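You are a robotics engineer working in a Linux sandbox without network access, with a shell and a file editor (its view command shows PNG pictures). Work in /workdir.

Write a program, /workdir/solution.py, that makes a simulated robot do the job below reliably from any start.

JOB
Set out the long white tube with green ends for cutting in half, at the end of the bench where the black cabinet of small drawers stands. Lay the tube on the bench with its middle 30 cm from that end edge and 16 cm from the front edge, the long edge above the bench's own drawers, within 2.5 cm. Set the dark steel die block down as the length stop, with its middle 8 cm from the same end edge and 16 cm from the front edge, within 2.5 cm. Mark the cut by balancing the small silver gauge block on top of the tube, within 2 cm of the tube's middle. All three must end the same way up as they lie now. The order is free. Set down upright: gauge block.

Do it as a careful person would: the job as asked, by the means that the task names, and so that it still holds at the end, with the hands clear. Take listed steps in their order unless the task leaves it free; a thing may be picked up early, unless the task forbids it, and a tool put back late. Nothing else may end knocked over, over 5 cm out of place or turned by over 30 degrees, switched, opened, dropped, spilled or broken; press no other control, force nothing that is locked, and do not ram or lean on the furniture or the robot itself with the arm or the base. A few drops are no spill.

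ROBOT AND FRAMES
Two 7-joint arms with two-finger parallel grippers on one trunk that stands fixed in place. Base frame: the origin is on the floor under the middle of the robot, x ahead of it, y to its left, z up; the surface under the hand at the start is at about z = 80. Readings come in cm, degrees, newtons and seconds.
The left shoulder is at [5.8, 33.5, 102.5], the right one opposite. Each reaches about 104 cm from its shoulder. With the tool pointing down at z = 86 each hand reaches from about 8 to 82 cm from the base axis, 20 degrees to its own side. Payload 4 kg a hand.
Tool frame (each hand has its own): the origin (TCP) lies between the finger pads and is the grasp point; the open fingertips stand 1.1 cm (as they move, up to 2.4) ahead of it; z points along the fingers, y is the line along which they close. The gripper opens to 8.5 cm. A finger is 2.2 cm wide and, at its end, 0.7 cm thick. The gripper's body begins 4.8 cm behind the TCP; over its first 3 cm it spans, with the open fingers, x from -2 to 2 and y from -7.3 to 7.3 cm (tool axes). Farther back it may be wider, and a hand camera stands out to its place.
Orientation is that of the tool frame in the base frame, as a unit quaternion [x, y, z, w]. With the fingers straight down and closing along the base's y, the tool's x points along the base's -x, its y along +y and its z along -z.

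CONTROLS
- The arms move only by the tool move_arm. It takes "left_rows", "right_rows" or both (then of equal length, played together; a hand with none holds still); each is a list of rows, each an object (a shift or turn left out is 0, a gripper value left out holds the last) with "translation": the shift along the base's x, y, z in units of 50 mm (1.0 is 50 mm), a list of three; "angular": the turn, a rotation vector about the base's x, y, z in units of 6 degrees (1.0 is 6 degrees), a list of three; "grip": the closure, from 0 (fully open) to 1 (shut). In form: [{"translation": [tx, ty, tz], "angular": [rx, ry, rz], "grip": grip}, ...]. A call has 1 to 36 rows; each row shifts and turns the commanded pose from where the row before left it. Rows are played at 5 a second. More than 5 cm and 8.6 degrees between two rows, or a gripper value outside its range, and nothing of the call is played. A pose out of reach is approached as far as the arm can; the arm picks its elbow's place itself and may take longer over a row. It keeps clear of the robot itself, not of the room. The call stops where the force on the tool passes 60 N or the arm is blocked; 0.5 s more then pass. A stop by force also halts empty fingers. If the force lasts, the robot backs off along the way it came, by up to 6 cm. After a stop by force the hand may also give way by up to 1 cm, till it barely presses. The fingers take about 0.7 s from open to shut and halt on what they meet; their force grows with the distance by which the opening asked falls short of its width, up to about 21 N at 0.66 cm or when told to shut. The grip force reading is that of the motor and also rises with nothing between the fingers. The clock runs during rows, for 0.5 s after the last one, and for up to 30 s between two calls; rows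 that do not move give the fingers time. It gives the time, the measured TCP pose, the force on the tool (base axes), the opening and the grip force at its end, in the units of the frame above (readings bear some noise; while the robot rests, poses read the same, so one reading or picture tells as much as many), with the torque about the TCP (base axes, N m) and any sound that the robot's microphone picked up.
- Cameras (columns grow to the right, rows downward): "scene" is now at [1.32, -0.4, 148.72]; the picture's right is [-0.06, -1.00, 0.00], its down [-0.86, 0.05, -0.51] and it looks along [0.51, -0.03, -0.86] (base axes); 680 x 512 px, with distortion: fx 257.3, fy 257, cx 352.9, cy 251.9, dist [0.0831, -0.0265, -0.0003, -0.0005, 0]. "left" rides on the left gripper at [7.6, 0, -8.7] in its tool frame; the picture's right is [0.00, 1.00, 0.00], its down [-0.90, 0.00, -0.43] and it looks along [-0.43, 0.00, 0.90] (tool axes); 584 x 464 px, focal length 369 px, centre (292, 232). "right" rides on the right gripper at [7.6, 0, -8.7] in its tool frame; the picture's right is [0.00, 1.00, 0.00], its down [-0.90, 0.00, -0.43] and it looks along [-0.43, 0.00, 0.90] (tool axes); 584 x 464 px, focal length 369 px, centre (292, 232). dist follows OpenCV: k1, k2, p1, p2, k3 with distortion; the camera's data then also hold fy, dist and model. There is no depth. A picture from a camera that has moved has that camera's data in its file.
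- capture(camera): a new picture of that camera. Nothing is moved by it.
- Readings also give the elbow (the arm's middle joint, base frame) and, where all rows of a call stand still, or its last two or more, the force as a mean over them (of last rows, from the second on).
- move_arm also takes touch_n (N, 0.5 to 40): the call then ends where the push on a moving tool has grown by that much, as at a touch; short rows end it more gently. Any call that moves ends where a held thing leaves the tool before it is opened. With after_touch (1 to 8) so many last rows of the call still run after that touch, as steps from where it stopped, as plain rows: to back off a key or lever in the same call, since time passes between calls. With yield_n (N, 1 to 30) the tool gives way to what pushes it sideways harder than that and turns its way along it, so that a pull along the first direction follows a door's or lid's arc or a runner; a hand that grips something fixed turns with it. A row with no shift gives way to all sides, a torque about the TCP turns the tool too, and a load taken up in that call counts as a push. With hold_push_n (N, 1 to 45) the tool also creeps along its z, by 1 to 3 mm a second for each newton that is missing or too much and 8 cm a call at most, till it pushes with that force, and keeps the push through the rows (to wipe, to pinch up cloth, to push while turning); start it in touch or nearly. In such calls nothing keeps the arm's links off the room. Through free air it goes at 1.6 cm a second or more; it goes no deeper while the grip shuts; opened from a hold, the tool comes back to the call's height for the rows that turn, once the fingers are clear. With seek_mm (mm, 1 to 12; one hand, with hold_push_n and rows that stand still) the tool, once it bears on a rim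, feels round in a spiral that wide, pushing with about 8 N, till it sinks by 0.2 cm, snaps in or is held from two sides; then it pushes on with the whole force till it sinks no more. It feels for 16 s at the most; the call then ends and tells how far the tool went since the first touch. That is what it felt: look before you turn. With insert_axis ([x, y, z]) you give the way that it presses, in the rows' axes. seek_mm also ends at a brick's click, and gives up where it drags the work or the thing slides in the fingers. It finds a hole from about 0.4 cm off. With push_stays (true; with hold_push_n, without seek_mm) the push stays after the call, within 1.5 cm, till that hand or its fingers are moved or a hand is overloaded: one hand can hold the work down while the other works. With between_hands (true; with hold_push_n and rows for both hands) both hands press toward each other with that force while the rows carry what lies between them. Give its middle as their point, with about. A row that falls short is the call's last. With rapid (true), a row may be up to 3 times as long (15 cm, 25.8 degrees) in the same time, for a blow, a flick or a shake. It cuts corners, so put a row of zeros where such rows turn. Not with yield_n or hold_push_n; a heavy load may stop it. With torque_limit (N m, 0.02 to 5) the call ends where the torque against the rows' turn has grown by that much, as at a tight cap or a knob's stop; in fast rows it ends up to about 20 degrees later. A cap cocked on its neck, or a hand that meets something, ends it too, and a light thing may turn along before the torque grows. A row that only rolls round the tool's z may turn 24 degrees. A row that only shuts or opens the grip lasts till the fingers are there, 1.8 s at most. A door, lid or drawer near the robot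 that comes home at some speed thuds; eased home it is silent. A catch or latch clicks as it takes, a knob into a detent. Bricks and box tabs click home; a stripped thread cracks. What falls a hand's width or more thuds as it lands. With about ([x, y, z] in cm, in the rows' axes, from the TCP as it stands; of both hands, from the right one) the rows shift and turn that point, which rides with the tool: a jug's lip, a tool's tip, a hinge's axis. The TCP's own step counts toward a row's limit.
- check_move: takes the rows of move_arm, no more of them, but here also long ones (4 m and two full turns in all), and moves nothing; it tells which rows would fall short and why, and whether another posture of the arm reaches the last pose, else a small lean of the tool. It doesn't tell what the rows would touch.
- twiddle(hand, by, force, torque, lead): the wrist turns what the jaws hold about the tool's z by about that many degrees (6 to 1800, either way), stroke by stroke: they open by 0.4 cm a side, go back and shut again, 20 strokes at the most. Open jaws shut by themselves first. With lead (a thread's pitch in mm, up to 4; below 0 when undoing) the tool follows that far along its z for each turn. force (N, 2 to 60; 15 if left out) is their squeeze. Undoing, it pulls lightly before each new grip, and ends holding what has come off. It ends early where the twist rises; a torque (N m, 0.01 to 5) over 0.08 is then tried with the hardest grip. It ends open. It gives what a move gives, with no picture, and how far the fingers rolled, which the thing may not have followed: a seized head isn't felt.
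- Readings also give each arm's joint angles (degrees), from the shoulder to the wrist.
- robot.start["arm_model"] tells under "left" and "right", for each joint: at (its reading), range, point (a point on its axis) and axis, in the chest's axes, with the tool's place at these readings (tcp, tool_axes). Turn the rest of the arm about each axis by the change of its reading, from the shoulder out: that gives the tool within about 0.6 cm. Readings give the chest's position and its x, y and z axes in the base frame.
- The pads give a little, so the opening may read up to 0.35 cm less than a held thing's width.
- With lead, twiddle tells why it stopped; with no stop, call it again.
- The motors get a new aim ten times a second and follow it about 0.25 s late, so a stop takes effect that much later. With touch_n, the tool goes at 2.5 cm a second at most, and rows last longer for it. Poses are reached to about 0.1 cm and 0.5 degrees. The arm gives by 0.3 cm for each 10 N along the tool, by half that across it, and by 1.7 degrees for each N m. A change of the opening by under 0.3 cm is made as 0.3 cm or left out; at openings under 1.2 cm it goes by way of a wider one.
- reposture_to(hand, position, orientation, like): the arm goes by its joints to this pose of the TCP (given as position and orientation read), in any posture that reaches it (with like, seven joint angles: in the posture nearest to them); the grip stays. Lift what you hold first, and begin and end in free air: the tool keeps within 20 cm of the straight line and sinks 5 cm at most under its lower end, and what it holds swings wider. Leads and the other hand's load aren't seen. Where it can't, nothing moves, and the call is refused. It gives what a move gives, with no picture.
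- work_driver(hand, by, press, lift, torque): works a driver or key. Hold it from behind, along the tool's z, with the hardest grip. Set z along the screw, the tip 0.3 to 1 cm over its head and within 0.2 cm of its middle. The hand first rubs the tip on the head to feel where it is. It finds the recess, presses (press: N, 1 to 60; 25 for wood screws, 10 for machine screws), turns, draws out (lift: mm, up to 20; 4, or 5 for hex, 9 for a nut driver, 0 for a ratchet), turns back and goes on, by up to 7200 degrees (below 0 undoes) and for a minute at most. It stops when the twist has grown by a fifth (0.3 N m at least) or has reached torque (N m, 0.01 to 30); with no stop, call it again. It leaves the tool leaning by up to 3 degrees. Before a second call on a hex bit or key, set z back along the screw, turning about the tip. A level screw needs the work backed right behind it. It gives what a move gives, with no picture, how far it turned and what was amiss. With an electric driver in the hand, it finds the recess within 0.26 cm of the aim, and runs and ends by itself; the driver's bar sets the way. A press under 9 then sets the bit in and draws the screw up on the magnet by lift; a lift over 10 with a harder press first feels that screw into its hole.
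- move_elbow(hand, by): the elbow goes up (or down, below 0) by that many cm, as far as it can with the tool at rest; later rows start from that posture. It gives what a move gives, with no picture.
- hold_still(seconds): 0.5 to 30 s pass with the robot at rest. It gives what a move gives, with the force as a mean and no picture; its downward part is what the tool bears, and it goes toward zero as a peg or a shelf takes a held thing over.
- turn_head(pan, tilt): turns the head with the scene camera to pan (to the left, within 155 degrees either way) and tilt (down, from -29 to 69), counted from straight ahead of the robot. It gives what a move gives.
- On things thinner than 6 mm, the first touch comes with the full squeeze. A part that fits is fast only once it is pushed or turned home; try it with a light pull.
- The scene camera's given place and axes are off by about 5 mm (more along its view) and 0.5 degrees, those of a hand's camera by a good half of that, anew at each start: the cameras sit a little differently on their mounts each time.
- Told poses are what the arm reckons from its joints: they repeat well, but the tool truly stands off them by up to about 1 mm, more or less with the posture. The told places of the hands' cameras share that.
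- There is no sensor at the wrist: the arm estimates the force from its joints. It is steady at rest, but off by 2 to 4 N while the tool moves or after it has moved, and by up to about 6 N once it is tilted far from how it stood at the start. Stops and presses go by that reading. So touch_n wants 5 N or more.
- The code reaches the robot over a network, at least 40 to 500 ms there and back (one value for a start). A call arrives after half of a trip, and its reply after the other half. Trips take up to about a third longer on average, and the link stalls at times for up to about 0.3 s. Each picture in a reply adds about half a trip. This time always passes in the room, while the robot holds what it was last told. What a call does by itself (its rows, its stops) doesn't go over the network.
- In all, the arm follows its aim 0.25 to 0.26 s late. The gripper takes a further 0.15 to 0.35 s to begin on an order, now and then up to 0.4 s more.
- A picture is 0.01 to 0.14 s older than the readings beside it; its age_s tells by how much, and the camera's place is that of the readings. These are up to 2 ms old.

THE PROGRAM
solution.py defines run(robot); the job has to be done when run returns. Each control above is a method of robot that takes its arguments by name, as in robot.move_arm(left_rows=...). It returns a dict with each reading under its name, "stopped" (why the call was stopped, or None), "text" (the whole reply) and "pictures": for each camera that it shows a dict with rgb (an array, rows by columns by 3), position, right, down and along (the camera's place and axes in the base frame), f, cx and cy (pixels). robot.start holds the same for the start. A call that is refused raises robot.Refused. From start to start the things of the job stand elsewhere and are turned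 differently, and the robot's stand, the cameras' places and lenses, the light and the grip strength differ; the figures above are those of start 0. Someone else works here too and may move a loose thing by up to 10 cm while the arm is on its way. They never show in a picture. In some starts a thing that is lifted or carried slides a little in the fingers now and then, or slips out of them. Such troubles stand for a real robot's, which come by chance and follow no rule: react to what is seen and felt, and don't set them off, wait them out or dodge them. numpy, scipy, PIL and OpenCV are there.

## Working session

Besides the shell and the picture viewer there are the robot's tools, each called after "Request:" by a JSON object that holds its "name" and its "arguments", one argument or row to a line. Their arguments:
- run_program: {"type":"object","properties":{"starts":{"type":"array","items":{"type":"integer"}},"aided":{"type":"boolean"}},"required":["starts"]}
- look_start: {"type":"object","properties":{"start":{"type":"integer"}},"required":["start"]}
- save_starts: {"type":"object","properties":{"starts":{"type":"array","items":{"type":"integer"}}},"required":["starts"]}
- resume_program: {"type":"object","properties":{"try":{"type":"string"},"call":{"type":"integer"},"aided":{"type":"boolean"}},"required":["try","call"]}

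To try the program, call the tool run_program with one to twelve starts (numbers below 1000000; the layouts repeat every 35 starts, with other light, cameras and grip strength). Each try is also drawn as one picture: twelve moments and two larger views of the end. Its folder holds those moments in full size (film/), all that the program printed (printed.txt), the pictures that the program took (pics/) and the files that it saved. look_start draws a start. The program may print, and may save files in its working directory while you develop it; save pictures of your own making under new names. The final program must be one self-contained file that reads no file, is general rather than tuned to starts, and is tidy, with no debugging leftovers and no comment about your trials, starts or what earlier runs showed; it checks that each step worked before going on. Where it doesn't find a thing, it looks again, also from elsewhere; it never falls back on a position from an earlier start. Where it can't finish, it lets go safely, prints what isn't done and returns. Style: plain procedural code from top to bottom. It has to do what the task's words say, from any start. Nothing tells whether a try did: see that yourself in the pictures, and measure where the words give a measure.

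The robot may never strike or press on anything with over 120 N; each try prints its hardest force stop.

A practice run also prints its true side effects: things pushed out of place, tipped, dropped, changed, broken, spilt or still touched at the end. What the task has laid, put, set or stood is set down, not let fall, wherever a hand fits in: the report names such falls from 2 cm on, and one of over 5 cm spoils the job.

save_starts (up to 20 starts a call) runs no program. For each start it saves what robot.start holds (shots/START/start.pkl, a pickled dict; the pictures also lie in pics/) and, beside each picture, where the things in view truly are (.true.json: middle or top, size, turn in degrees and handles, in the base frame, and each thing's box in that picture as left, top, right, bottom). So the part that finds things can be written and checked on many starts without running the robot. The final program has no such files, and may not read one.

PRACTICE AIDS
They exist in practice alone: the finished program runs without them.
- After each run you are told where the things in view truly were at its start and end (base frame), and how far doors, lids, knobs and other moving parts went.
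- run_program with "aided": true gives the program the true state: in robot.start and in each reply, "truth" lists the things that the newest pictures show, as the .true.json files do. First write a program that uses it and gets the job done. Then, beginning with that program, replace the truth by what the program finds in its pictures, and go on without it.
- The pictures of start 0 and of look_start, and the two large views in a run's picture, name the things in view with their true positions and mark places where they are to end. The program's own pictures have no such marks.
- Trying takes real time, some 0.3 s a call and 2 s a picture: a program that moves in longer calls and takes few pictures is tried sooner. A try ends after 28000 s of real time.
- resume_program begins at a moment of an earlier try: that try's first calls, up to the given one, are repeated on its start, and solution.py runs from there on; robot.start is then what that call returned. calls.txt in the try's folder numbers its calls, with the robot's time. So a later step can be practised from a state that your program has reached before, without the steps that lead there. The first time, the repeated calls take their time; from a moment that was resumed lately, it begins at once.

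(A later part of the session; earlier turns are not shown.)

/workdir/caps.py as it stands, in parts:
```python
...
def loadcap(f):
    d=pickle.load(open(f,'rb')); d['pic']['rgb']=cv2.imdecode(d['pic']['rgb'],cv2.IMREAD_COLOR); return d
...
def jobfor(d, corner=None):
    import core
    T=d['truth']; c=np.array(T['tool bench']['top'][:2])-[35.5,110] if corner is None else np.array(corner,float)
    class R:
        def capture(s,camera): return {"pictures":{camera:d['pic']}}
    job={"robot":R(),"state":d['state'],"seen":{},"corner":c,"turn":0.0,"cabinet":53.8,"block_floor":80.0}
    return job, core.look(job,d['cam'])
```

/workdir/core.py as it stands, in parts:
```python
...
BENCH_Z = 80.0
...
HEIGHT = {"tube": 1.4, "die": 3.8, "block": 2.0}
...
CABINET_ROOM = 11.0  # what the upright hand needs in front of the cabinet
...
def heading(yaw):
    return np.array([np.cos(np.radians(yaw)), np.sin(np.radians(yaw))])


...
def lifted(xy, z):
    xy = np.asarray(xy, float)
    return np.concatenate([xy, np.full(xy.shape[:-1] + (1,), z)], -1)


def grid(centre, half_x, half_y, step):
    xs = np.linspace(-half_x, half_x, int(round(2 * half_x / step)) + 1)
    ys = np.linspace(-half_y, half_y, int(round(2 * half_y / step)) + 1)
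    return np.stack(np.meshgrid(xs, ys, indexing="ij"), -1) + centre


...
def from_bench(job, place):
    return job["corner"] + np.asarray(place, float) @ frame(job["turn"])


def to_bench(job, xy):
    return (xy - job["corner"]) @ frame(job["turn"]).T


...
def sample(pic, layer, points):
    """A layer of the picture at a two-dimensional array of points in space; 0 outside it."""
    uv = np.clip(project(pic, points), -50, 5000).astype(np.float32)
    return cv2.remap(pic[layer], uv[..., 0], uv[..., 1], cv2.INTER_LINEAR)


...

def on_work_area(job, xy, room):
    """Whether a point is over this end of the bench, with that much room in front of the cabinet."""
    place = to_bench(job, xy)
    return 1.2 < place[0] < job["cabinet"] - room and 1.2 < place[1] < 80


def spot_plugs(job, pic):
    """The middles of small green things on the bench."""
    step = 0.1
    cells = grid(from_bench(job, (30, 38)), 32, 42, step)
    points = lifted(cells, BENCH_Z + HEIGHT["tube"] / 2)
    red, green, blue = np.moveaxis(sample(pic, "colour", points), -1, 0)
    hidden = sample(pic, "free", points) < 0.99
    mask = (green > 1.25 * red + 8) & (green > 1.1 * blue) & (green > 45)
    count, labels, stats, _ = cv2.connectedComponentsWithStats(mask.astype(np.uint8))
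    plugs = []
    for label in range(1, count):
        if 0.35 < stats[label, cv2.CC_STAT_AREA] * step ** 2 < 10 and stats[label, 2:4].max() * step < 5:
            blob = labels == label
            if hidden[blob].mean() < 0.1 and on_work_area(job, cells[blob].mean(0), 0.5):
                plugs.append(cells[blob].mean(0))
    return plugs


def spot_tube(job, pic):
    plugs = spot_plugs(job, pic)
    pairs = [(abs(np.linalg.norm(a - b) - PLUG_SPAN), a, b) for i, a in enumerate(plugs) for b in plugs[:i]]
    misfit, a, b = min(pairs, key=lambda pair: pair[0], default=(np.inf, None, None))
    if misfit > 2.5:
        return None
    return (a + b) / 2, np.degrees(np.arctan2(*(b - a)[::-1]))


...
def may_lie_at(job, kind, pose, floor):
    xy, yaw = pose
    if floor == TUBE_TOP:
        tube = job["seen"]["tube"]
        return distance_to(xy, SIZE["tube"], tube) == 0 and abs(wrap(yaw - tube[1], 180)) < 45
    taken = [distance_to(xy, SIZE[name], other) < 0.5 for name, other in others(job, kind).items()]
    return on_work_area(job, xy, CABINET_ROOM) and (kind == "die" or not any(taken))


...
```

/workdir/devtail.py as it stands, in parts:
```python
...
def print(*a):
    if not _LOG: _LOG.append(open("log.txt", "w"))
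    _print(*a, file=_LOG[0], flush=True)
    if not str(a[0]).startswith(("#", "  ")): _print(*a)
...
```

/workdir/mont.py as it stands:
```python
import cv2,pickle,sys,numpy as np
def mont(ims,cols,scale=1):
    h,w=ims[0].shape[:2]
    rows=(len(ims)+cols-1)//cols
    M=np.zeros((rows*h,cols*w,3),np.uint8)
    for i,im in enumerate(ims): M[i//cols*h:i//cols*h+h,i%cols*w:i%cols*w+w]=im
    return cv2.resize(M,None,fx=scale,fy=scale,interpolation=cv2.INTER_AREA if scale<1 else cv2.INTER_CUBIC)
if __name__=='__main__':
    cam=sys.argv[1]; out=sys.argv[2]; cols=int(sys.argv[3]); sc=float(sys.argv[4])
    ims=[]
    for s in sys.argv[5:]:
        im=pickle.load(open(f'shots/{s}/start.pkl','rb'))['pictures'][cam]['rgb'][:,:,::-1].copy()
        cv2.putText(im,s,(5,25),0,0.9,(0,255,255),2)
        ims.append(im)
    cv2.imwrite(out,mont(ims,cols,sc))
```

```bash
cd /workdir; cat -n core.py | sed -n 480,1000p
```

```text
   480	            job["corner"], job["turn"] = found
   481	            job["cabinet"] = spot_cabinet(job, pic, 30, 14)
   482	            if job["cabinet"]:
   483	                break
   484	    else:
   485	        raise Unfinished("the end of the bench with the cabinet was not found")
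   486	    for place, z in (((13, 12), VIEW_Z), ((11, 18), VIEW_Z + 6), ((14, 8), VIEW_Z - 4)):
   487	        travel(job, "right", lifted(from_bench(job, place), z), job["turn"], -18)
   488	        found = spot_corner(look(job, "right"), job["corner"] + 12, 22, 0.1)
   489	        if found and np.linalg.norm(found[0] - job["corner"]) < 4:
   490	            job["cabinet"] -= to_bench(job, found[0])[0]
   491	            job["corner"] = found[0]
   492	            return
   493	    raise Unfinished("the bench's edges could not be measured")
   494	
   495	
   496	def find(job, kind):
   497	    """Looks for a thing where it was last seen, then all over this end of the bench."""
   498	    places = [from_bench(job, place) for place in SEARCH_PLACES]
   499	    if kind in job["seen"]:
   500	        last = job["seen"][kind][0]
   501	        places = [last] + sorted(places, key=lambda xy: np.linalg.norm(xy - last))
   502	    else:
   503	        places = places[len(job["seen"]):] + places[:len(job["seen"])]
   504	    best = (0, None)
   505	    for xy in places:
   506	        best = max(best, spot(job, view(job, xy), kind, xy), key=lambda fit: fit[0])
   507	        if best[0] > SURE_SCORE[kind]:
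   508	            break
   509	    if best[0] < FAIR_SCORE[kind]:
   510	        raise Unfinished(f"the {kind} was not found")
   511	    job["seen"][kind] = best[1]
   512	    return best[1]
   513	
   514	
   515	def measure_tube(job, hand, turn):
   516	    """Looks at the tube from close by, square to it. Gives the picture if the tube is still about there."""
   517	    xy, yaw = job["seen"]["tube"]
   518	    for z in (HOVER_Z + 4, HOVER_Z + 9):
   519	        travel(job, hand, lifted(xy, z), wrap(yaw - 90, 180) + turn)
   520	        pic = look(job, hand)
   521	        pose = spot_tube(job, pic)
   522	        if pose:
   523	            job["seen"]["tube"] = (pose[0], yaw + wrap(pose[1] - yaw, 180))
   524	            return pic if np.linalg.norm(pose[0] - xy) < 2 else None
   525	    return None
   526	
   527	
   528	def inspect_tube(job):
   529	    """Measures the tube, and the block if it is on top, from both sides, which cancels the camera's error."""
   530	    tubes, marks = [], []
   531	    for turn in (180, 0):
   532	        pic = measure_tube(job, "left", turn)
   533	        if pic is None:
   534	            return False
   535	        tubes.append(job["seen"]["tube"])
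   536	        score, block = spot_box(job, pic, "block", tubes[-1][0], 12, TUBE_TOP)
   537	        if score > WEAK_SCORE:
   538	            marks.append((score, block[0] - tubes[-1][0], block[1]))
   539	    middle = (tubes[0][0] + tubes[1][0]) / 2
   540	    job["seen"]["tube"] = (middle, (tubes[0][1] + tubes[1][1]) / 2)
   541	    job["block_floor"] = BENCH_Z
   542	    if marks:
   543	        _, best, yaw = max(marks, key=lambda mark: mark[0])
   544	        offsets = [offset for _, offset, _ in marks if np.linalg.norm(offset - best) < 1]
   545	        job["seen"]["block"] = (middle + np.mean(offsets, 0), yaw)
   546	        job["block_floor"] = TUBE_TOP
   547	    return True
   548	
   549	
   550	def tube_ends_from_head(job):
   551	    """The tube's green ends as the head sees them, for telling whether it has moved."""
   552	    return [plug for plug in spot_plugs(job, look(job, "scene"))
   553	            if distance_to(plug, SIZE["tube"], job["seen"]["tube"]) < 12]
   554	
   555	
   556	# ---------------------------------------------------------------- handling
   557	
   558	def others(job, kind):
   559	    return {name: pose for name, pose in job["seen"].items() if name != kind}
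   560	
   561	
   562	def floor_of(job, kind):
   563	    return job["block_floor"] if kind == "block" else BENCH_Z
   564	
   565	
   566	def opening_for(across):
   567	    return min(across + 2.4, FULL_OPEN)
   568	
   569	
   570	def plan_grasp(job, hand, kind):
   571	    """The grasp whose fingers have most room: its place, the tool's yaw, and the thing's width there."""
   572	    xy, yaw = job["seen"][kind]
   573	    length, width, _ = SIZE[kind]
   574	    choices = [(yaw, width, shift) for shift in (0, 0.2 * length, -0.2 * length)]
   575	    if kind != "tube":
   576	        choices += [(yaw + 90, length, shift) for shift in (0, 0.3 * width, -0.3 * width)]
   577	    obstacles = others(job, kind) if floor_of(job, kind) == BENCH_Z else {}
   578	    plans = []
   579	    for turn, across, shift in choices:
   580	        turn = wrist_yaw(hand, turn)
   581	        place = xy + shift * heading(turn)
   582	        sweep = (2.2, opening_for(across) + 1.6)
   583	        room = min([gap(sweep, (place, turn), SIZE[name], pose) for name, pose in obstacles.items()] + [0.5])
   584	        plans.append((room, place, turn, across))
   585	    return max(plans, key=lambda plan: plan[0])[1:]
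   586	
   587	
   588	def within_reach(job, hand, xy):
   589	    return to_bench(job, xy)[0] < job["cabinet"] - CABINET_ROOM and np.linalg.norm(xy - SHOULDER[hand]) < REACH
   590	
   591	
   592	def draw_tube_forward(job, hand):
   593	    """Slides the tube away from the cabinet with the open fingertips, to where it can be gripped."""
   594	    lean = 25
   595	    xy, yaw = job["seen"]["tube"]
   596	    yaw = wrap(yaw - 90, 180)
   597	    travel(job, hand, lifted(xy - 6 * heading(yaw), HOVER_Z + 2), yaw, lean)
   598	    pic = look(job, hand)
   599	    pose = spot_tube(job, pic)
   600	    if pose is None:
   601	        return
   602	    job["seen"]["tube"] = pose
   603	    if np.linalg.norm(pose[0] - xy) > 2.5:
   604	        return
   605	    xy, yaw = pose[0], wrap(pose[1] - 90, 180)
   606	    place = to_bench(job, xy)
   607	    job["cabinet"] = spot_cabinet(job, pic, np.clip(place[1], 22, 38), 10) or job["cabinet"]
   608	    ahead = heading(yaw)
   609	    pull = next((d for d in range(30) if within_reach(job, hand, xy - d * ahead)), 15) + 2.5
   610	    behind = np.clip(job["cabinet"] - place[0] - 2.9, 0.0, 2.4)  # of the fingertips' lower edge
   611	    hook = lifted(xy + (behind + 0.55) * ahead, BENCH_Z + 1.95)
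   612	    way_in = lifted(np.sin(np.radians(lean)) * ahead, -np.cos(np.radians(lean)))
   613	    if not move(job, hand, hook - 3 * way_in, yaw, lean, pace=1.5):
   614	        return
   615	    hooked = move(job, hand, hook, yaw, lean, pace=0.3, touch_n=TOUCH_N)
   616	    options = {"touch_n": 15} if hooked else {"hold_push_n": TOUCH_N}
   617	    move(job, hand, tcp(job, hand) - lifted((pull + hooked) * ahead, 0), yaw, lean, pace=0.5, **options)
   618	    move(job, hand, tcp(job, hand) + lifted(0.5 * ahead, 0) - 4 * way_in, yaw, lean, pace=1.0)
   619	    job["seen"]["tube"] = (xy - pull * ahead, pose[1])
   620	
   621	
   622	def hover_over_tube(job, hand):
   623	    """Measures the tube from close by, turns the hand across it, and checks that it still lies there."""
   624	    if measure_tube(job, hand, 0) is None:
   625	        return None
   626	    middle = job["seen"]["tube"][0]
   627	    place, yaw, across = plan_grasp(job, hand, "tube")
   628	    if not within_reach(job, hand, middle) or not travel(job, hand, lifted(place, HOVER_Z), yaw):
   629	        return None
   630	    far_end = middle + PLUG_SPAN / 2 * heading(yaw)
   631	    if np.linalg.norm(far_end - place) < PLUG_SPAN / 2 + 1:
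   632	        misses = [np.abs(frame(yaw) @ (plug - far_end)) for plug in spot_plugs(job, look(job, hand))]
   633	        if not any(along < 2.5 and aside < 1.5 for along, aside in misses):
   634	            return None
   635	    return place, yaw, across
   636	
   637	
   638	def hover_over_box(job, hand, kind):
   639	    """Goes over the die or the block till a close look agrees with the look before."""
   640	    z = HOVER_Z
   641	    for _ in range(5):
   642	        before = job["seen"][kind][0]
   643	        place, yaw, _ = plan_grasp(job, hand, kind)
   644	        if z > HOVER_Z + 4 or not travel(job, hand, lifted(place, z), yaw):
   645	            return None
   646	        score, pose = spot_box(job, look(job, hand), kind, before, 11, floor_of(job, kind))
   647	        agrees = score > WEAK_SCORE and np.linalg.norm(pose[0] - before) < 1.2
   648	        if score < FAIR_SCORE[kind] and not agrees:
   649	            z += 4
   650	            continue
   651	        job["seen"][kind] = pose
   652	        place, new_yaw, across = plan_grasp(job, hand, kind)
   653	        if agrees and abs(wrap(new_yaw - yaw, 180)) < 12:
   654	            return place, yaw + wrap(new_yaw - yaw, 180), across
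   655	        z = HOVER_Z
   656	    return None
   657	
   658	
   659	def pick(job, hand, kind):
   660	    """Closes the hand on the thing and tells whether it holds it."""
   661	    grasp = hover_over_tube(job, hand) if kind == "tube" else hover_over_box(job, hand, kind)
   662	    if grasp is None:
   663	        return False
   664	    job["handled"] += 1
   665	    place, yaw, across = grasp
   666	    z = floor_of(job, kind) + GRASP_HEIGHT
   667	    above = [*place, HOVER_Z - 1.5, yaw, 0]
   668	    path = np.vstack([np.linspace([*tcp(job, hand), *attitude(job, hand)], above, 4)[1:],
   669	                      np.linspace(above, [*place, z, yaw, 0], 10)[1:]])
   670	    follow(job, hand, path, opening_for(across), touch_n=TOUCH_N)
   671	    if tcp(job, hand)[2] > z + 0.3:
   672	        rise(job, hand)
   673	        return False
   674	    if not across - 0.5 < set_opening(job, hand, 0) < across + 0.35:
   675	        set_opening(job, hand, opening_for(across))
   676	        rise(job, hand)
   677	        return False
   678	    if kind == "block":
   679	        job["block_floor"] = BENCH_Z
   680	    xy, thing_yaw = job["seen"][kind]
   681	    job["held"] = {"hand": hand, "kind": kind, "across": across,
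   682	                   "ahead": (xy - tcp(job, hand)[:2]) @ heading(yaw), "turn": 90 * round((thing_yaw - yaw) / 90)}
   683	    return True
   684	
   685	
   686	def still_held(job):
   687	    """Notes where the held thing is now. Where it has left the fingers, the hand rises clear of it."""
   688	    held = job["held"]
   689	    hand = held["hand"]
   690	    yaw = attitude(job, hand)[0]
   691	    job["seen"][held["kind"]] = (tcp(job, hand)[:2] + held["ahead"] * heading(yaw), yaw + held["turn"])
   692	    width = job["state"][hand + "_width"]
   693	    if width > held["across"] - 0.5:
   694	        return True
   695	    if width > 0.5:
   696	        set_down(job, BENCH_Z)
   697	    else:
   698	        job["held"] = None
   699	        rise(job, hand)
   700	    return False
   701	
   702	
   703	def squared_yaw(job, direction, period):
   704	    """The nearest tool yaw within the wrist's range that is a whole number of periods from the direction."""
   705	    hand = job["held"]["hand"]
   706	    yaw = attitude(job, hand)[0]
   707	    yaw += wrap(direction - yaw, period)
   708	    return yaw + period * SIDE[hand] if yaw * SIDE[hand] < -30 else yaw
   709	
   710	
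   711	def height_under(job, pose):
   712	    """The tallest thing that the held one, or the fingers around it, would come near at this pose."""
   713	    kind = job["held"]["kind"]
   714	    heights = [0.0]
   715	    for name, other in others(job, kind).items():
   716	        fingers = (0.6, 2.0) if HEIGHT[name] > CARRY_GAP else (0.0, 0.0)
   717	        if gap(np.add(SIZE[kind][:2], fingers), pose, SIZE[name], other) < 1.0:
   718	            heights.append(HEIGHT[name])
   719	    return max(heights)
   720	
   721	
   722	def carry(job, goal, goal_yaw):
   723	    """Carries the held thing's middle straight to the goal, low, but above whatever lies in between."""
   724	    held = job["held"]
   725	    hand, kind = held["hand"], held["kind"]
   726	    start, yaw = tcp(job, hand), attitude(job, hand)[0]
   727	    xy = start[:2] + held["ahead"] * heading(yaw)
   728	    count = int(max(np.linalg.norm(goal - xy) / 0.9, abs(goal_yaw - yaw) / 4)) + 2
   729	    poses = np.linspace([*xy, yaw], [*goal, goal_yaw], count)
   730	    under = [height_under(job, (pose[:2], pose[2] + held["turn"])) for pose in poses]
   731	    rows_apart = np.abs(np.arange(count)[:, None] - np.arange(count))
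   732	    heights = BENCH_Z + GRASP_HEIGHT + CARRY_GAP + (under - 0.5 * np.maximum(rows_apart - 1, 0)).max(1)
   733	    path = [[*(pose[:2] - held["ahead"] * heading(pose[2])), z, pose[2], 0] for pose, z in zip(poses, heights)]
   734	    lift = np.linspace([*start, yaw, 0], path[0], int(abs(heights[0] - start[2]) / 0.5) + 2)
   735	    arrived = follow(job, hand, np.vstack([lift[1:], path[1:]]))
   736	    if not still_held(job):
   737	        return False
   738	    if not arrived:
   739	        set_down(job, BENCH_Z)
   740	    return arrived
   741	
   742	
   743	def lower(job, floor):
   744	    """Lowers the held thing till something bears it. False where it hangs free at the floor's height."""
   745	    hand = job["held"]["hand"]
   746	    z = floor + GRASP_HEIGHT
   747	    for _ in range(3):
   748	        before = tcp(job, hand)[2]
   749	        shift_height(job, hand, z - 0.6, pace=0.2, touch_n=TOUCH_N)
   750	        height = tcp(job, hand)[2]
   751	        if height < z + 0.25 or before - height < 0.15 or job["state"][hand + "_width"] < 0.5:
   752	            break
   753	    return height > z - 0.4
   754	
   755	
   756	def let_go(job):
   757	    held, job["held"] = job["held"], None
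   758	    if job["state"][held["hand"] + "_width"] > 0.5:
   759	        set_opening(job, held["hand"], opening_for(held["across"]))
   760	    rise(job, held["hand"])
   761	
   762	
   763	def set_down(job, floor):
   764	    lower(job, floor)
   765	    let_go(job)
   766	
   767	
   768	def beside(job, kind, goal, yaw, distance):
   769	    """Where to wait for the last stretch, which comes at the goal square to the given direction."""
   770	    across = heading(yaw + 90)
   771	    return goal + np.clip((job["seen"][kind][0] - goal) @ across, -distance, distance) * across
   772	
   773	
   774	def lay_block_aside(job):
   775	    """Sets the held block down at a free place, square to the front edge. Tells whether it got there."""
   776	    spares = [from_bench(job, place) for place in SPARE_PLACES]
   777	    goal = max(spares, key=lambda xy: min([distance_to(xy, SIZE[name], pose)
   778	                                           for name, pose in others(job, "block").items()] + [7]))
   779	    arrived = carry(job, goal, squared_yaw(job, job["turn"] - job["held"]["turn"], 180))
   780	    if arrived:
   781	        set_down(job, BENCH_Z)
   782	    return arrived
   783	
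   784	
   785	def roll_block(job, top):
   786	    """Takes the block by its ends and gives it the quarter turn that brings up the side facing that way."""
   787	    hand, (length, width, _) = "left", SIZE["block"]
   788	    xy, yaw = job["seen"]["block"]
   789	    yaw = wrist_yaw(hand, yaw + 90)
   790	    leans = np.linspace(*ROLL_LEANS, 19)[::1 if heading(top) @ heading(yaw) > 0 else -1]
   791	    places = [lifted(xy, BENCH_Z + width / 2) + pointing(yaw, lean).apply(ROLL_OFFSET) for lean in leans]
   792	    if not move(job, hand, lifted(places[0][:2], HOVER_Z), yaw, leans[0], opening_for(length)):
   793	        return False
   794	    move(job, hand, places[0], yaw, leans[0], pace=0.4, touch_n=TOUCH_N)
   795	    if tcp(job, hand)[2] > places[0][2] + 0.3 or abs(set_opening(job, hand, 0) - length) > 0.3:
   796	        set_opening(job, hand, opening_for(length))
   797	        rise(job, hand)
   798	        return False
   799	    job["held"] = {"hand": hand, "kind": "block", "across": length}
   800	    path = [[*place[:2], place[2] + 1.0, yaw, lean] for place, lean in zip(places, leans)]
   801	    rolled = follow(job, hand, path[:1] + path) and job["state"][hand + "_width"] > length - 0.5
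   802	    set_down(job, BENCH_Z)
   803	    return rolled
   804	
   805	
   806	def right_block(job):
   807	    """Rolls the fallen block on till its label is on top, and from there the way that the print points."""
   808	    for _ in range(ATTEMPTS):
   809	        xy, yaw = find(job, "block")
   810	        tops = []
   811	        for turn in (0, 90):
   812	            travel(job, "left", lifted(xy, HOVER_Z + 2), wrist_yaw("left", yaw + turn))
   813	            pic = look(job, "left")
   814	            score, pose = spot_box(job, pic, "block", xy, 2)
   815	            if score > WEAK_SCORE:
   816	                job["seen"]["block"] = pose
   817	                tops.append(read_label(pic, BENCH_Z, pose))
   818	        read = [top for top in tops if top is not None]
   819	        if read and roll_block(job, read[0]):
   820	            return
   821	        if tops and not read:
   822	            roll_block(job, wrist_yaw("left", yaw + 90))
   823	    raise Unfinished("the block could not be stood upright again")
   824	
   825	
   826	# ---------------------------------------------------------------- the job
   827	
   828	def in_place(job, kind):
   829	    xy, yaw = job["seen"][kind]
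   830	    if kind == "block":
   831	        middle, direction = job["seen"]["tube"]
   832	        return job["block_floor"] == TUBE_TOP and (np.abs(frame(direction) @ (xy - middle)) < MARK_TOLERANCE).all()
   833	    straight = kind == "die" or abs(wrap(yaw - job["turn"] - 90, 180)) < 8
   834	    return straight and np.linalg.norm(to_bench(job, xy) - GOAL[kind]) < GOAL_TOLERANCE
   835	
   836	
   837	def goal_pose(job, kind):
   838	    return from_bench(job, GOAL[kind]), job["turn"] + 90
   839	
   840	
   841	def in_the_way(job, name, kind):
   842	    size = (SIZE["die"][0],) * 2 if kind == "die" else SIZE[kind]
   843	    return gap(size, goal_pose(job, kind), SIZE[name], job["seen"][name]) < 2.0
   844	
   845	
   846	def put_block_aside(job):
   847	    if job["block_floor"] == TUBE_TOP:
   848	        inspect_tube(job)
   849	    if job["block_floor"] == BENCH_Z:
   850	        find(job, "block")
   851	    if pick(job, "left", "block"):
   852	        lay_block_aside(job)
   853	
   854	
   855	def pick_block_upright(job):
   856	    """Takes the block across its width, which tells whether it stands upright. If not, it is stood up first."""
   857	    if not pick(job, "left", "block"):
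   858	        return False
   859	    width = job["state"]["left_width"]
   860	    fallen = abs(width - HEIGHT["block"]) < 0.1
   861	    if width < HEIGHT["block"] and not fallen:
   862	        return True
   863	    if lay_block_aside(job) and fallen:
   864	        right_block(job)
   865	    return False
   866	
   867	
   868	def set_out(job, kind):
   869	    """Brings the die or the tube to its place, and tells whether a look has found it there."""
   870	    goal, direction = goal_pose(job, kind)
   871	    for _ in range(ATTEMPTS):
   872	        xy, _ = find(job, kind)
   873	        if in_place(job, kind):
   874	            return True
   875	        hand = hand_for((xy + goal) / 2)
   876	        if in_the_way(job, "block", kind) or (kind == "tube" and job["block_floor"] == TUBE_TOP):
   877	            put_block_aside(job)
   878	        elif in_the_way(job, "die" if kind == "tube" else "tube", kind):
   879	            return False
   880	        elif kind == "tube" and not within_reach(job, hand, xy):
   881	            draw_tube_forward(job, hand)
   882	        elif pick(job, hand, kind):
   883	            yaw = squared_yaw(job, direction, 180 if kind == "tube" else 90)
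   884	            stops = [beside(job, kind, goal, direction, 8), goal] if kind == "tube" else [goal]
   885	            if all(carry(job, stop, yaw) for stop in stops):
   886	                set_down(job, BENCH_Z)
   887	    return False
   888	
   889	
   890	def mark_cut(job):
   891	    """Balances the block on the tube's middle, and tells whether a look has found it there."""
   892	    for _ in range(ATTEMPTS):
   893	        if not inspect_tube(job):
   894	            return False
   895	        if in_place(job, "block"):
   896	            return True
   897	        middle, direction = job["seen"]["tube"]
   898	        if job["block_floor"] == BENCH_Z:
   899	            find(job, "block")
   900	        ends = tube_ends_from_head(job)
   901	        if not pick_block_upright(job):
   902	            continue
   903	        yaw = squared_yaw(job, direction, 180)
   904	        waiting = beside(job, "block", middle, direction, 4.5)
   905	        if not carry(job, waiting, yaw):
   906	            continue
   907	        now = tube_ends_from_head(job)
   908	        if 0.8 < min((np.linalg.norm(a - b) for a in ends for b in now), default=0) < PLUG_SPAN / 2:
   909	            set_down(job, BENCH_Z)
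   910	        elif carry(job, middle, yaw):
   911	            if lower(job, TUBE_TOP):
   912	                job["block_floor"] = TUBE_TOP
   913	                let_go(job)
   914	            elif carry(job, middle + 4.5 * heading(job["turn"]), yaw):
   915	                set_down(job, BENCH_Z)
   916	    return False
   917	
   918	
   919	def work(job):
   920	    """Goes round the three things till one round finds them all in place without handling any."""
   921	    measure_bench(job)
   922	    for kind in ("die", "tube", "block"):
   923	        find(job, kind)
   924	    for _ in range(4):
   925	        handled = job["handled"]
   926	        for kind in ("die", "tube"):
   927	            job["done"][kind] = False
   928	            job["done"][kind] = set_out(job, kind)
   929	        job["done"]["block"] = False
   930	        job["done"]["block"] = job["done"]["tube"] and mark_cut(job)
   931	        if all(job["done"].values()) and job["handled"] == handled:
   932	            return
   933	
   934	
   935	def withdraw(job):
   936	    if job["held"]:
   937	        set_down(job, BENCH_Z)
   938	    park(job, "left")
   939	    park(job, "right")
   940	
   941	
   942	def run(robot):
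   943	    job = {"robot": robot, "state": robot.start, "seen": {}, "held": None, "handled": 0,
   944	           "block_floor": BENCH_Z, "done": dict.fromkeys(SIZE, False)}
   945	    for step in (work, withdraw):
   946	        try:
   947	            step(job)
   948	        except (Unfinished, robot.Refused) as reason:
   949	            print(f"Stopped: {reason}")
   950	    undone = [kind for kind, done in job["done"].items() if not done]
   951	    print("Not seen in place: " + ", ".join(undone) if undone else "All three things are in place.")
```

```bash
cd /workdir; cat caps.py; cat devtail.py; cat mk.sh; ls runs/017_start17 | head -50; python summ.py '017*' | tail -60
```

```text
import pickle,cv2,numpy as np,sys,glob
from mont import mont
def loadcap(f):
    d=pickle.load(open(f,'rb')); d['pic']['rgb']=cv2.imdecode(d['pic']['rgb'],cv2.IMREAD_COLOR); return d
if __name__=='__main__':
    out=sys.argv[1]; cols=int(sys.argv[2]); sc=float(sys.argv[3]); ims=[]
    for f in sys.argv[4:]:
        d=loadcap(f); im=cv2.resize(d['pic']['rgb'][:,:,::-1].copy(),(584,464)); cv2.putText(im,f[5:],(5,20),0,0.6,(0,0,255),2); ims.append(im)
    cv2.imwrite(out,mont(ims,cols,sc))
def jobfor(d, corner=None):
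    import core
    T=d['truth']; c=np.array(T['tool bench']['top'][:2])-[35.5,110] if corner is None else np.array(corner,float)
    class R:
        def capture(s,camera): return {"pictures":{camera:d['pic']}}
    job={"robot":R(),"state":d['state'],"seen":{},"corner":c,"turn":0.0,"cabinet":53.8,"block_floor":80.0}
    return job, core.look(job,d['cam'])


# ================= development logging
import pickle as _pk
_run = run
_print = print
_LOG = []
def print(*a):
    if not _LOG: _LOG.append(open("log.txt", "w"))
    _print(*a, file=_LOG[0], flush=True)
    if not str(a[0]).startswith(("#", "  ")): _print(*a)
_NAMES = {"tube": "shipping tube", "die": "crimp die", "block": "gauge block"}
_T = {}
_N = [0]
class _Proxy:
    def __init__(s, r):
        s._r = r; s.start = r.start; s.Refused = r.Refused; s._note(r.start); s.last = r.start
    def _note(s, rep):
        for t in rep.get("truth") or []:
            if t["name"] in _NAMES.values():
                o = _T.get(t["name"])
                if o is None or o["centre"] != t["centre"] or o["yaw"] != t["yaw"]:
                    print("   TRUE", t["name"], t["centre"], t["yaw"], "tilt", t.get("tilt"), t.get("foot_top_z"))
            _T[t["name"]] = t
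    def __getattr__(s, name):
        def f(**kw):
            rep = getattr(s._r, name)(**kw); _N[0] += 1
            if name == "move_arm":
                h = "left" if "left_rows" in kw else "right"
                print(f"#{_N[0]} t={rep['time']} {h} n={len(kw[h+'_rows'])}", {k: v for k, v in kw.items() if 'rows' not in k} or '', rep[h+"_position"], "w", rep[h+"_width"], "gf", rep[h+"_grip_force"], "F", rep[h+"_ft_force"], (rep["stopped"] or "")[:70].replace("the force on the tool changed by","TOUCH"), [ (k,v) for k,v in rep.items() if 'sound' in k or 'heard' in k or 'short' in k] or '')
            if name == "reposture_to": print(f"#{_N[0]} t={rep['time']} reposture", kw["hand"], rep[kw["hand"]+"_position"], "w", rep[kw["hand"]+"_width"], rep[kw["hand"]+"_joint angles"], rep["stopped"])
            s._note(rep)
            if "time" in rep: s.last = rep
            if name == "capture":
                c = kw["camera"]; p = dict(rep["pictures"][c]); p["rgb"] = cv2.imencode(".png", p["rgb"])[1]
                _pk.dump({"pic": p, "cam": c, "state": {k: v for k, v in s.last.items() if k not in ("pictures", "truth")}, "truth": {k: v for k, v in _T.items() if 'drawer' not in k}, "fresh": [t["name"] for t in rep.get("truth") or []]}, open(f"cap_{_N[0]:03d}.pkl", "wb"))
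            return rep
        return f
def _err(kind, pose):
    t = _T.get(_NAMES[kind])
    if pose is None: return "None"
    s = f"{np.round(pose[0], 2)} {pose[1]:.1f}"
    return s + (f" err {np.round(pose[0] - t['centre'][:2], 2)} {wrap(pose[1] - t['yaw'], 180):.1f}" if t else "")
def _wrapf(name, show):
    g = globals()[name]
    def f(*a, **k):
        r = g(*a, **k); print(f"  >#{_N[0]} {name}", show(a, r)); return r
    globals()[name] = f
_wrapf("spot_box", lambda a, r: f"{a[2]} {_err(a[2], r[1])} score {r[0]:.2f}")
_wrapf("spot_tube", lambda a, r: _err("tube", r))
for _n in ("spot_corner", "spot_cabinet", "lower", "carry", "pick", "inspect_tube", "roll_block"):
    if _n in globals(): _wrapf(_n, lambda a, r: r)
def run(robot):
    _run(_Proxy(robot))
cat core.py devtail.py > solution.py
calls.txt
cap_004.pkl
cap_006.pkl
cap_008.pkl
cap_010.pkl
cap_013.pkl
cap_016.pkl
cap_018.pkl
cap_026.pkl
cap_028.pkl
cap_030.pkl
cap_032.pkl
cap_038.pkl
cap_040.pkl
cap_042.pkl
cap_044.pkl
cap_046.pkl
cap_048.pkl
cap_050.pkl
cap_052.pkl
cap_054.pkl
cap_056.pkl
cap_058.pkl
cap_060.pkl
cap_062.pkl
cap_064.pkl
cap_067.pkl
cap_069.pkl
cap_071.pkl
cap_073.pkl
film
film.png
log.txt
pics
printed.txt
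solution.py
017_start17 calls 74 picks 2 | Not seen in place: tube, block | #35 SLIP; #36 carry False; #41 tube moved [ 0.  -6.1  0. ]; #41 tube moved [ 0.  -3.5  0. ]; #42 pick False; #44 spot_tube None; #46 spot_tube None; #50 spot_tube None; #52 spot_tube None; #52 pick False | die [0.93, 0.95, 0.92, 0.94] block [0.76]
017_start19 calls 148 picks 7 | All three things are in place. | #59 block tilt 90.0; #60 block tilt 85.0; #61 block tilt 90.0; #73 block tilt 90.0; #74 block tilt 90.0; #75 block tilt 90.0; #86 block tilt 90.0; #102 SLIP; #103 carry False; #115 SLIP | die [0.89, 0.93, 0.89, 0.9, 0.92] block [0.62, 0.62, 0.8, 0.78, 0.22, 0.19, 0.77, 0.78, 0.76, 0.73, 0.78, 0.33, 0.18, 0.77, 0.84, 0.26]
017_start32 calls 222 picks 12 | All three things are in place. | #21 SLIP; #24 carry False; #31 SLIP; #34 carry False; #69 SLIP; #70 carry False; #77 SLIP; #78 carry False; #95 block tilt 82.0; #96 block tilt 82.0 | die [0.93, 0.91, 0.94, 0.93, 0.93, 0.91, 0.93, 0.92, 0.92] block [0.71, 0.75, 0.85, 0.8, 0.73, 0.8, 0.82, 0.83, 0.27, 0.32, 0.77, 0.74, 0.23, 0.15, 0.8, 0.76]
017_start5 calls 130 picks 6 | All three things are in place. | #49 SLIP; #50 carry False; #67 block tilt 90.0; #68 block tilt 90.0; #81 block tilt 90.0; #82 block tilt 90.0; #83 block tilt 90.0; #94 block tilt 90.0 | die [0.92, 0.92, 0.9, 0.91, 0.92] block [0.83, 0.82, 0.81, 0.82, 0.7, 0.79, 0.21, 0.3, 0.81, 0.79, 0.84, 0.77, 0.84, 0.22, 0.31, 0.79]
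```

```bash
cd /workdir; python caps.py view/a.png 3 0.9 runs/017_start17/cap_0{42,44,46,48,50,52}.pkl
```

```text
(no output)
```

View /workdir/view/a.png

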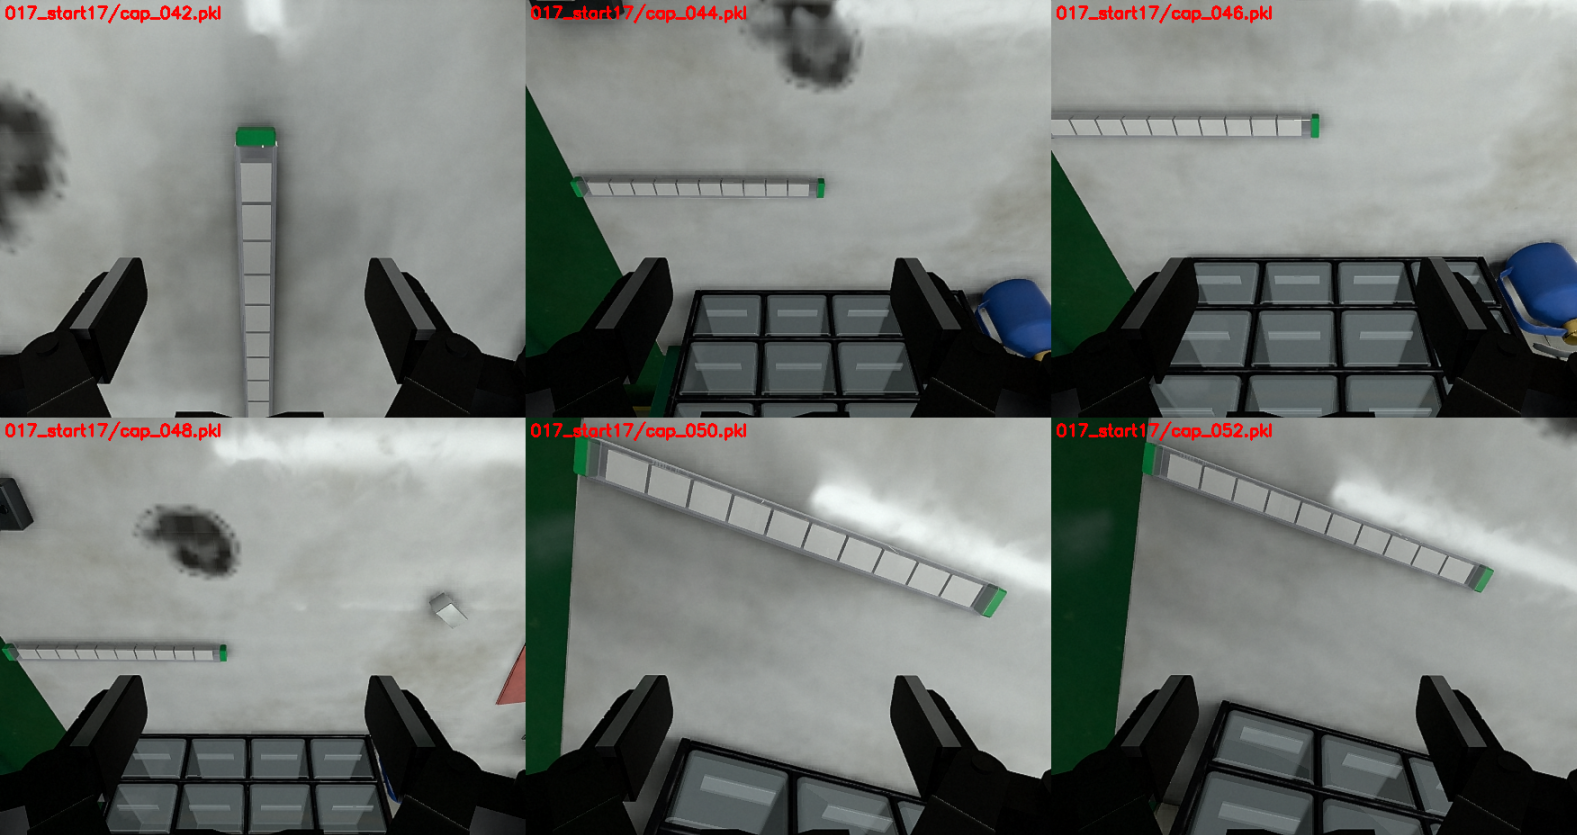

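```bash
cd /workdir; cat > ev_floor.py <<'E'
import glob,numpy as np,core,sys
from caps import loadcap,jobfor
from multiprocessing import Pool
def one(f):
    d=loadcap(f)
    if 'tool bench' not in d['truth'] or 'shipping tube' not in d['truth']: return None
    job,pic=jobfor(d)
    t=d['truth']['shipping tube']
    if t['centre'][2]>80.9: return None
    out=[]
    cells=core.grid((20,-3.5),25,2,0.2); pts=core.lifted(core.from_bench(job,cells),80.7)
    c=core.sample(pic,'colour',pts); fr=core.sample(pic,'free',pts)>0.99
    r,g,b=np.moveaxis(c,-1,0)
    m=fr&(g>1.25*r+8)&(g>1.1*b)
    fl=(np.percentile(g[m],50),np.percentile(g[m],99),np.percentile((g-r)[m],99)) if m.sum()>200 else None
    cells=core.grid((25,35),22,32,1); pts=core.lifted(core.from_bench(job,cells),80.7)
    gg=core.sample(pic,'grey',pts); fr=core.sample(pic,'free',pts)>0.99
    white=np.median(gg[fr]) if fr.any() else 0
    for s in (1,-1):
        p=np.array(t['centre'][:2])+s*13.45*core.heading(t['yaw'])
        pts=core.lifted(core.grid(p,1.6,1.6,0.1),80.7)
        if (core.sample(pic,'free',pts)<0.99).any(): continue
        c=core.sample(pic,'colour',pts); r,g,b=np.moveaxis(c,-1,0)
        m=(g>1.25*r+8)&(g>1.1*b)&(g>45)
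        if m.sum()>30: out.append((np.percentile(g[m],25),np.percentile(g[m],75),np.percentile((g-r)[m],50)))
    return f,d['cam'],white,fl,out
if __name__=='__main__':
    fs=sorted(glob.glob('runs/*/cap_*.pkl')); print(len(fs))
    with Pool(8) as p: R=[r for r in p.map(one,fs) if r]
    import pickle; pickle.dump(R,open('floor.pkl','wb'))
    for cam in ('hand','scene'):
        S=[r for r in R if (r[1]=='scene')==(cam=='scene')]
        q=lambda x:np.round(np.percentile(x,[0,1,10,50,90,99,100]),2) if len(x) else None
        print(cam,len(S))
        print(' white',q([r[2] for r in S]))
        print(' floor g50/white',q([r[3][0]/r[2] for r in S if r[3]]))
        print(' floor g99/white',q([r[3][1]/r[2] for r in S if r[3]]))
        print(' floor g-r 99/white',q([r[3][2]/r[2] for r in S if r[3]]))
        print(' plug g25/white',q([p[0]/r[2] for r in S for p in r[4]]))
        print(' plug g75/white',q([p[1]/r[2] for r in S for p in r[4]]))
        print(' plug g-r/white',q([p[2]/r[2] for r in S for p in r[4]]))
        print(' plug g25/floor g99',q([p[0]/r[3][1] for r in S for p in r[4] if r[3]]))
        print(' plug g25/floor g50',q([p[0]/r[3][0] for r in S for p in r[4] if r[3]]))
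E
nproc; time python ev_floor.py
```

```text
2
1681
hand 1247
 white [116.97 129.1  141.84 161.41 184.44 207.21 219.1 ]
 floor g50/white [0.21 0.23 0.26 0.28 0.32 0.35 0.35]
 floor g99/white [0.24 0.26 0.29 0.31 0.4  0.43 0.45]
 floor g-r 99/white [0.22 0.22 0.24 0.25 0.29 0.33 0.34]
 plug g25/white [0.41 0.47 0.57 0.72 0.88 0.92 1.  ]
 plug g75/white [0.61 0.66 0.71 0.81 0.94 0.99 1.05]
 plug g-r/white [0.33 0.37 0.41 0.49 0.62 0.7  0.76]
 plug g25/floor g99 [1.02 1.16 1.52 1.87 2.19 2.62 2.91]
 plug g25/floor g50 [1.35 1.48 1.85 2.15 2.48 2.91 3.32]
scene 156
 white [164.75 169.97 176.87 194.06 209.79 231.67 237.3 ]
 floor g50/white [0.22 0.22 0.24 0.26 0.29 0.36 0.37]
 floor g99/white [0.25 0.26 0.27 0.3  0.33 0.4  0.41]
 floor g-r 99/white [0.2  0.2  0.22 0.23 0.26 0.3  0.32]
 plug g25/white [0.45 0.51 0.58 0.67 0.78 0.85 0.9 ]
 plug g75/white [0.56 0.6  0.66 0.76 0.87 0.92 0.95]
 plug g-r/white [0.17 0.19 0.22 0.26 0.3  0.33 0.34]
 plug g25/floor g99 [1.5  1.65 1.89 2.24 2.59 2.82 2.94]
 plug g25/floor g50 [1.61 1.84 2.15 2.55 3.   3.2  3.35]
real	0m12.092s
user	0m20.975s
sys	0m2.784s
```

```bash
cd /workdir; cp core.py core_v3.py; python - <<'E'
s=open('core.py').read()
old=s[s.index('def on_work_area'):s.index('def spot_tube')]
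new='''def spot_plugs(job, pic):
    """The middles of small green things. Near the bench's edges they have to outshine the green floor."""
    step = 0.1
    places = grid((job["cabinet"] - 32.5, 34), 32, 46, step)
    cells = from_bench(job, places)
    points = lifted(cells, BENCH_Z + HEIGHT["tube"] / 2)
    red, green, blue = np.moveaxis(sample(pic, "colour", points), -1, 0)
    hidden = sample(pic, "free", points) < 0.99
    inside = places.min(-1) > 3
    if hidden[inside].all():
        return []
    white = np.median(green[inside & ~hidden])
    bright = (green > 0.47 * white) & (green - red > 0.28 * white)
    mask = (green > 1.25 * red + 8) & (green > 1.1 * blue) & np.where(inside, green > 45, bright)
    count, labels, stats, _ = cv2.connectedComponentsWithStats(mask.astype(np.uint8))
    plugs = []
    for label in range(1, count):
        if 0.35 < stats[label, cv2.CC_STAT_AREA] * step ** 2 < 10 and stats[label, 2:4].max() * step < 5:
            blob = labels == label
            if hidden[blob].mean() < 0.1:
                plugs.append(cells[blob].mean(0))
    return plugs


'''
s=s.replace(old,new)
s=s.replace('''    return on_work_area(job, xy, CABINET_ROOM) and (kind == "die" or not any(taken))''','''    place = to_bench(job, xy)
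    return place.min() > 0.7 and place[0] < job["cabinet"] - CABINET_ROOM and (kind == "die" or not any(taken))''')
open('core.py','w').write(s)
E
grep -n on_work_area core.py; cat > ev_tube.py <<'E'
import glob,numpy as np,core,core_v3,sys
from caps import loadcap,jobfor
from multiprocessing import Pool
def one(f):
    d=loadcap(f)
    if 'tool bench' not in d['truth'] or 'shipping tube' not in d['truth']: return None
    job,pic=jobfor(d); job['cabinet']=54.7
    t=d['truth']['shipping tube']
    if t['centre'][2]>80.9: return None
    ends=[np.array(t['centre'][:2])+s*13.45*core.heading(t['yaw']) for s in (1,-1)]
    out=[]
    for m in (core_v3,core):
        P=m.spot_plugs(job,pic); false=[np.round(core.to_bench(job,p),1).tolist() for p in P if min(np.linalg.norm(p-e) for e in ends)>2.5]
        pose=m.spot_tube(job,pic)
        out.append((len(P)-len(false),false,None if pose is None else np.linalg.norm(pose[0]-t['centre'][:2])))
    return f,d['cam'],out,'shipping tube' in d['fresh']
if __name__=='__main__':
    fs=sorted(glob.glob('runs/*/cap_*.pkl'))
    with Pool(2) as p: R=[r for r in p.map(one,fs) if r]
    for k in (0,1):
        print('true plugs',sum(r[2][k][0] for r in R),'false',sum(len(r[2][k][1]) for r in R),'tubes',sum(r[2][k][2] is not None for r in R),'bad',sum((r[2][k][2] or 0)>1.5 and r[1]!='scene' for r in R))
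    for f,cam,(a,b),fresh in R:
        if a[0]!=b[0] or b[1] or (a[2] is None)!=(b[2] is None) or (a[2] is not None and abs(a[2]-b[2])>0.05): print(f[5:],cam,fresh,a,b)
E
time python ev_tube.py | cut -c1-220 | head -90
```

```text
true plugs 2011 false 0 tubes 804 bad 0
true plugs 2019 false 0 tubes 812 bad 0
017_start17/cap_044.pkl right True (1, [], None) (2, [], np.float64(0.21697463653484547))
017_start17/cap_048.pkl right True (1, [], None) (2, [], np.float64(0.13017252290636275))
017_start17/cap_050.pkl right True (1, [], None) (2, [], np.float64(0.2636619253620432))
017_start17/cap_052.pkl right True (1, [], None) (2, [], np.float64(0.26409066259198966))
017_start17/cap_054.pkl right True (1, [], None) (2, [], np.float64(0.2858872277545956))
017_start17/cap_056.pkl right True (1, [], None) (2, [], np.float64(0.2858307965252255))
017_start17/cap_058.pkl right True (1, [], None) (2, [], np.float64(0.2062039280581836))
017_start17/cap_062.pkl right True (1, [], None) (2, [], np.float64(0.12818630401765466))
real	2m52.259s
user	4m22.105s
sys	1m0.311s
```

```bash
cd /workdir; sh mk.sh; sed -n 38,46p runs/017_start17/calls.txt | cut -c1-200
```

```text
38 79.3 s capture
39 81.7 s move_arm
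40 82.1 s capture
41 85.9 s move_arm
42 86.3 s capture
43 90.3 s move_arm
44 90.7 s capture
45 92.6 s move_arm
46 93.0 s capture
```

Request:
{"name": "resume_program", "arguments": {
  "try": "017_start17",
  "call": 43,
  "aided": true
}}

```text
start 17: the program ran to its end; ended at 296 s after 82 calls; force stops 0; side effects: none; picture: runs/018_start17/film.png
truly, at the start (base frame, cm): shipping tube middle [65.7, -7.0, 80.7], turned 90.0 degrees; tool bench top [65.5, 80.0, 80.0], turned 90.0 degrees; crimp die middle [55.8, -22.3, 81.9], turned 89.0 degrees; gauge block middle [57.6, 22.7, 81.0], turned -130.0 degrees; rag middle [65.1, 39.6, 80.2], its own corners [[75.8, 36.8, 80.1], [75.7, 36.9, 80.3], [56.2, 33.7, 80.3], [56.1, 33.5, 80.1]], 59% lying open
truly, at the end (base frame, cm): shipping tube middle [46.2, 0.3, 80.7], turned 90.0 degrees; crimp die middle [46.0, -22.0, 81.9], turned 90.0 degrees; gauge block middle [46.0, 0.6, 82.4], turned -90.0 degrees; tweezers middle [46.4, 50.0, 80.5], turned -90.0 degrees; demagnetiser run button middle [67.2, 50.8, 86.8], slid to -0.0 (shut 0.0, open 0.4); rag middle [65.1, 39.6, 80.2], its own corners [[75.8, 36.8, 80.1], [75.7, 36.9, 80.3], [56.2, 33.7, 80.3], [56.1, 33.5, 80.1]], 59% lying open; press punch middle [49.0, 69.7, 80.9], turned -90.0 degrees
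truly, parts that move: demagnetiser run button slides from 0 (shut) to 4 (open) mm: -0 at the start, -0 to -0 on the way, -0 at the end; tool bench upper drawer slides from 0 (shut) to 336 (open) mm: 0 at the start, 0 to 0 on the way, 0 at the end; top right small parts cabinet drawer slides from 0 (shut) to 125 (open) mm: 0 at the start, 0 to 0 on the way, 0 at the end; second right small parts cabinet drawer slides from 0 (shut) to 125 (open) mm: 0 at the start, 0 to 0 on the way, 0 at the end; top third small parts cabinet drawer slides from 0 (shut) to 125 (open) mm: 0 at the start, 0 to 0 on the way, 0 at the end; second third small parts cabinet drawer slides from 0 (shut) to 125 (open) mm: 0 at the start, 0 to 0 on the way, 0 at the end; third right small parts cabinet drawer slides from 0 (shut) to 125 (open) mm: 0 at the start, 0 to 0 on the way, 0 at the end; third third small parts cabinet drawer slides from 0 (shut) to 125 (open) mm: 0 at the start, 0 to 0 on the way, 0 at the end
All three things are in place.
```

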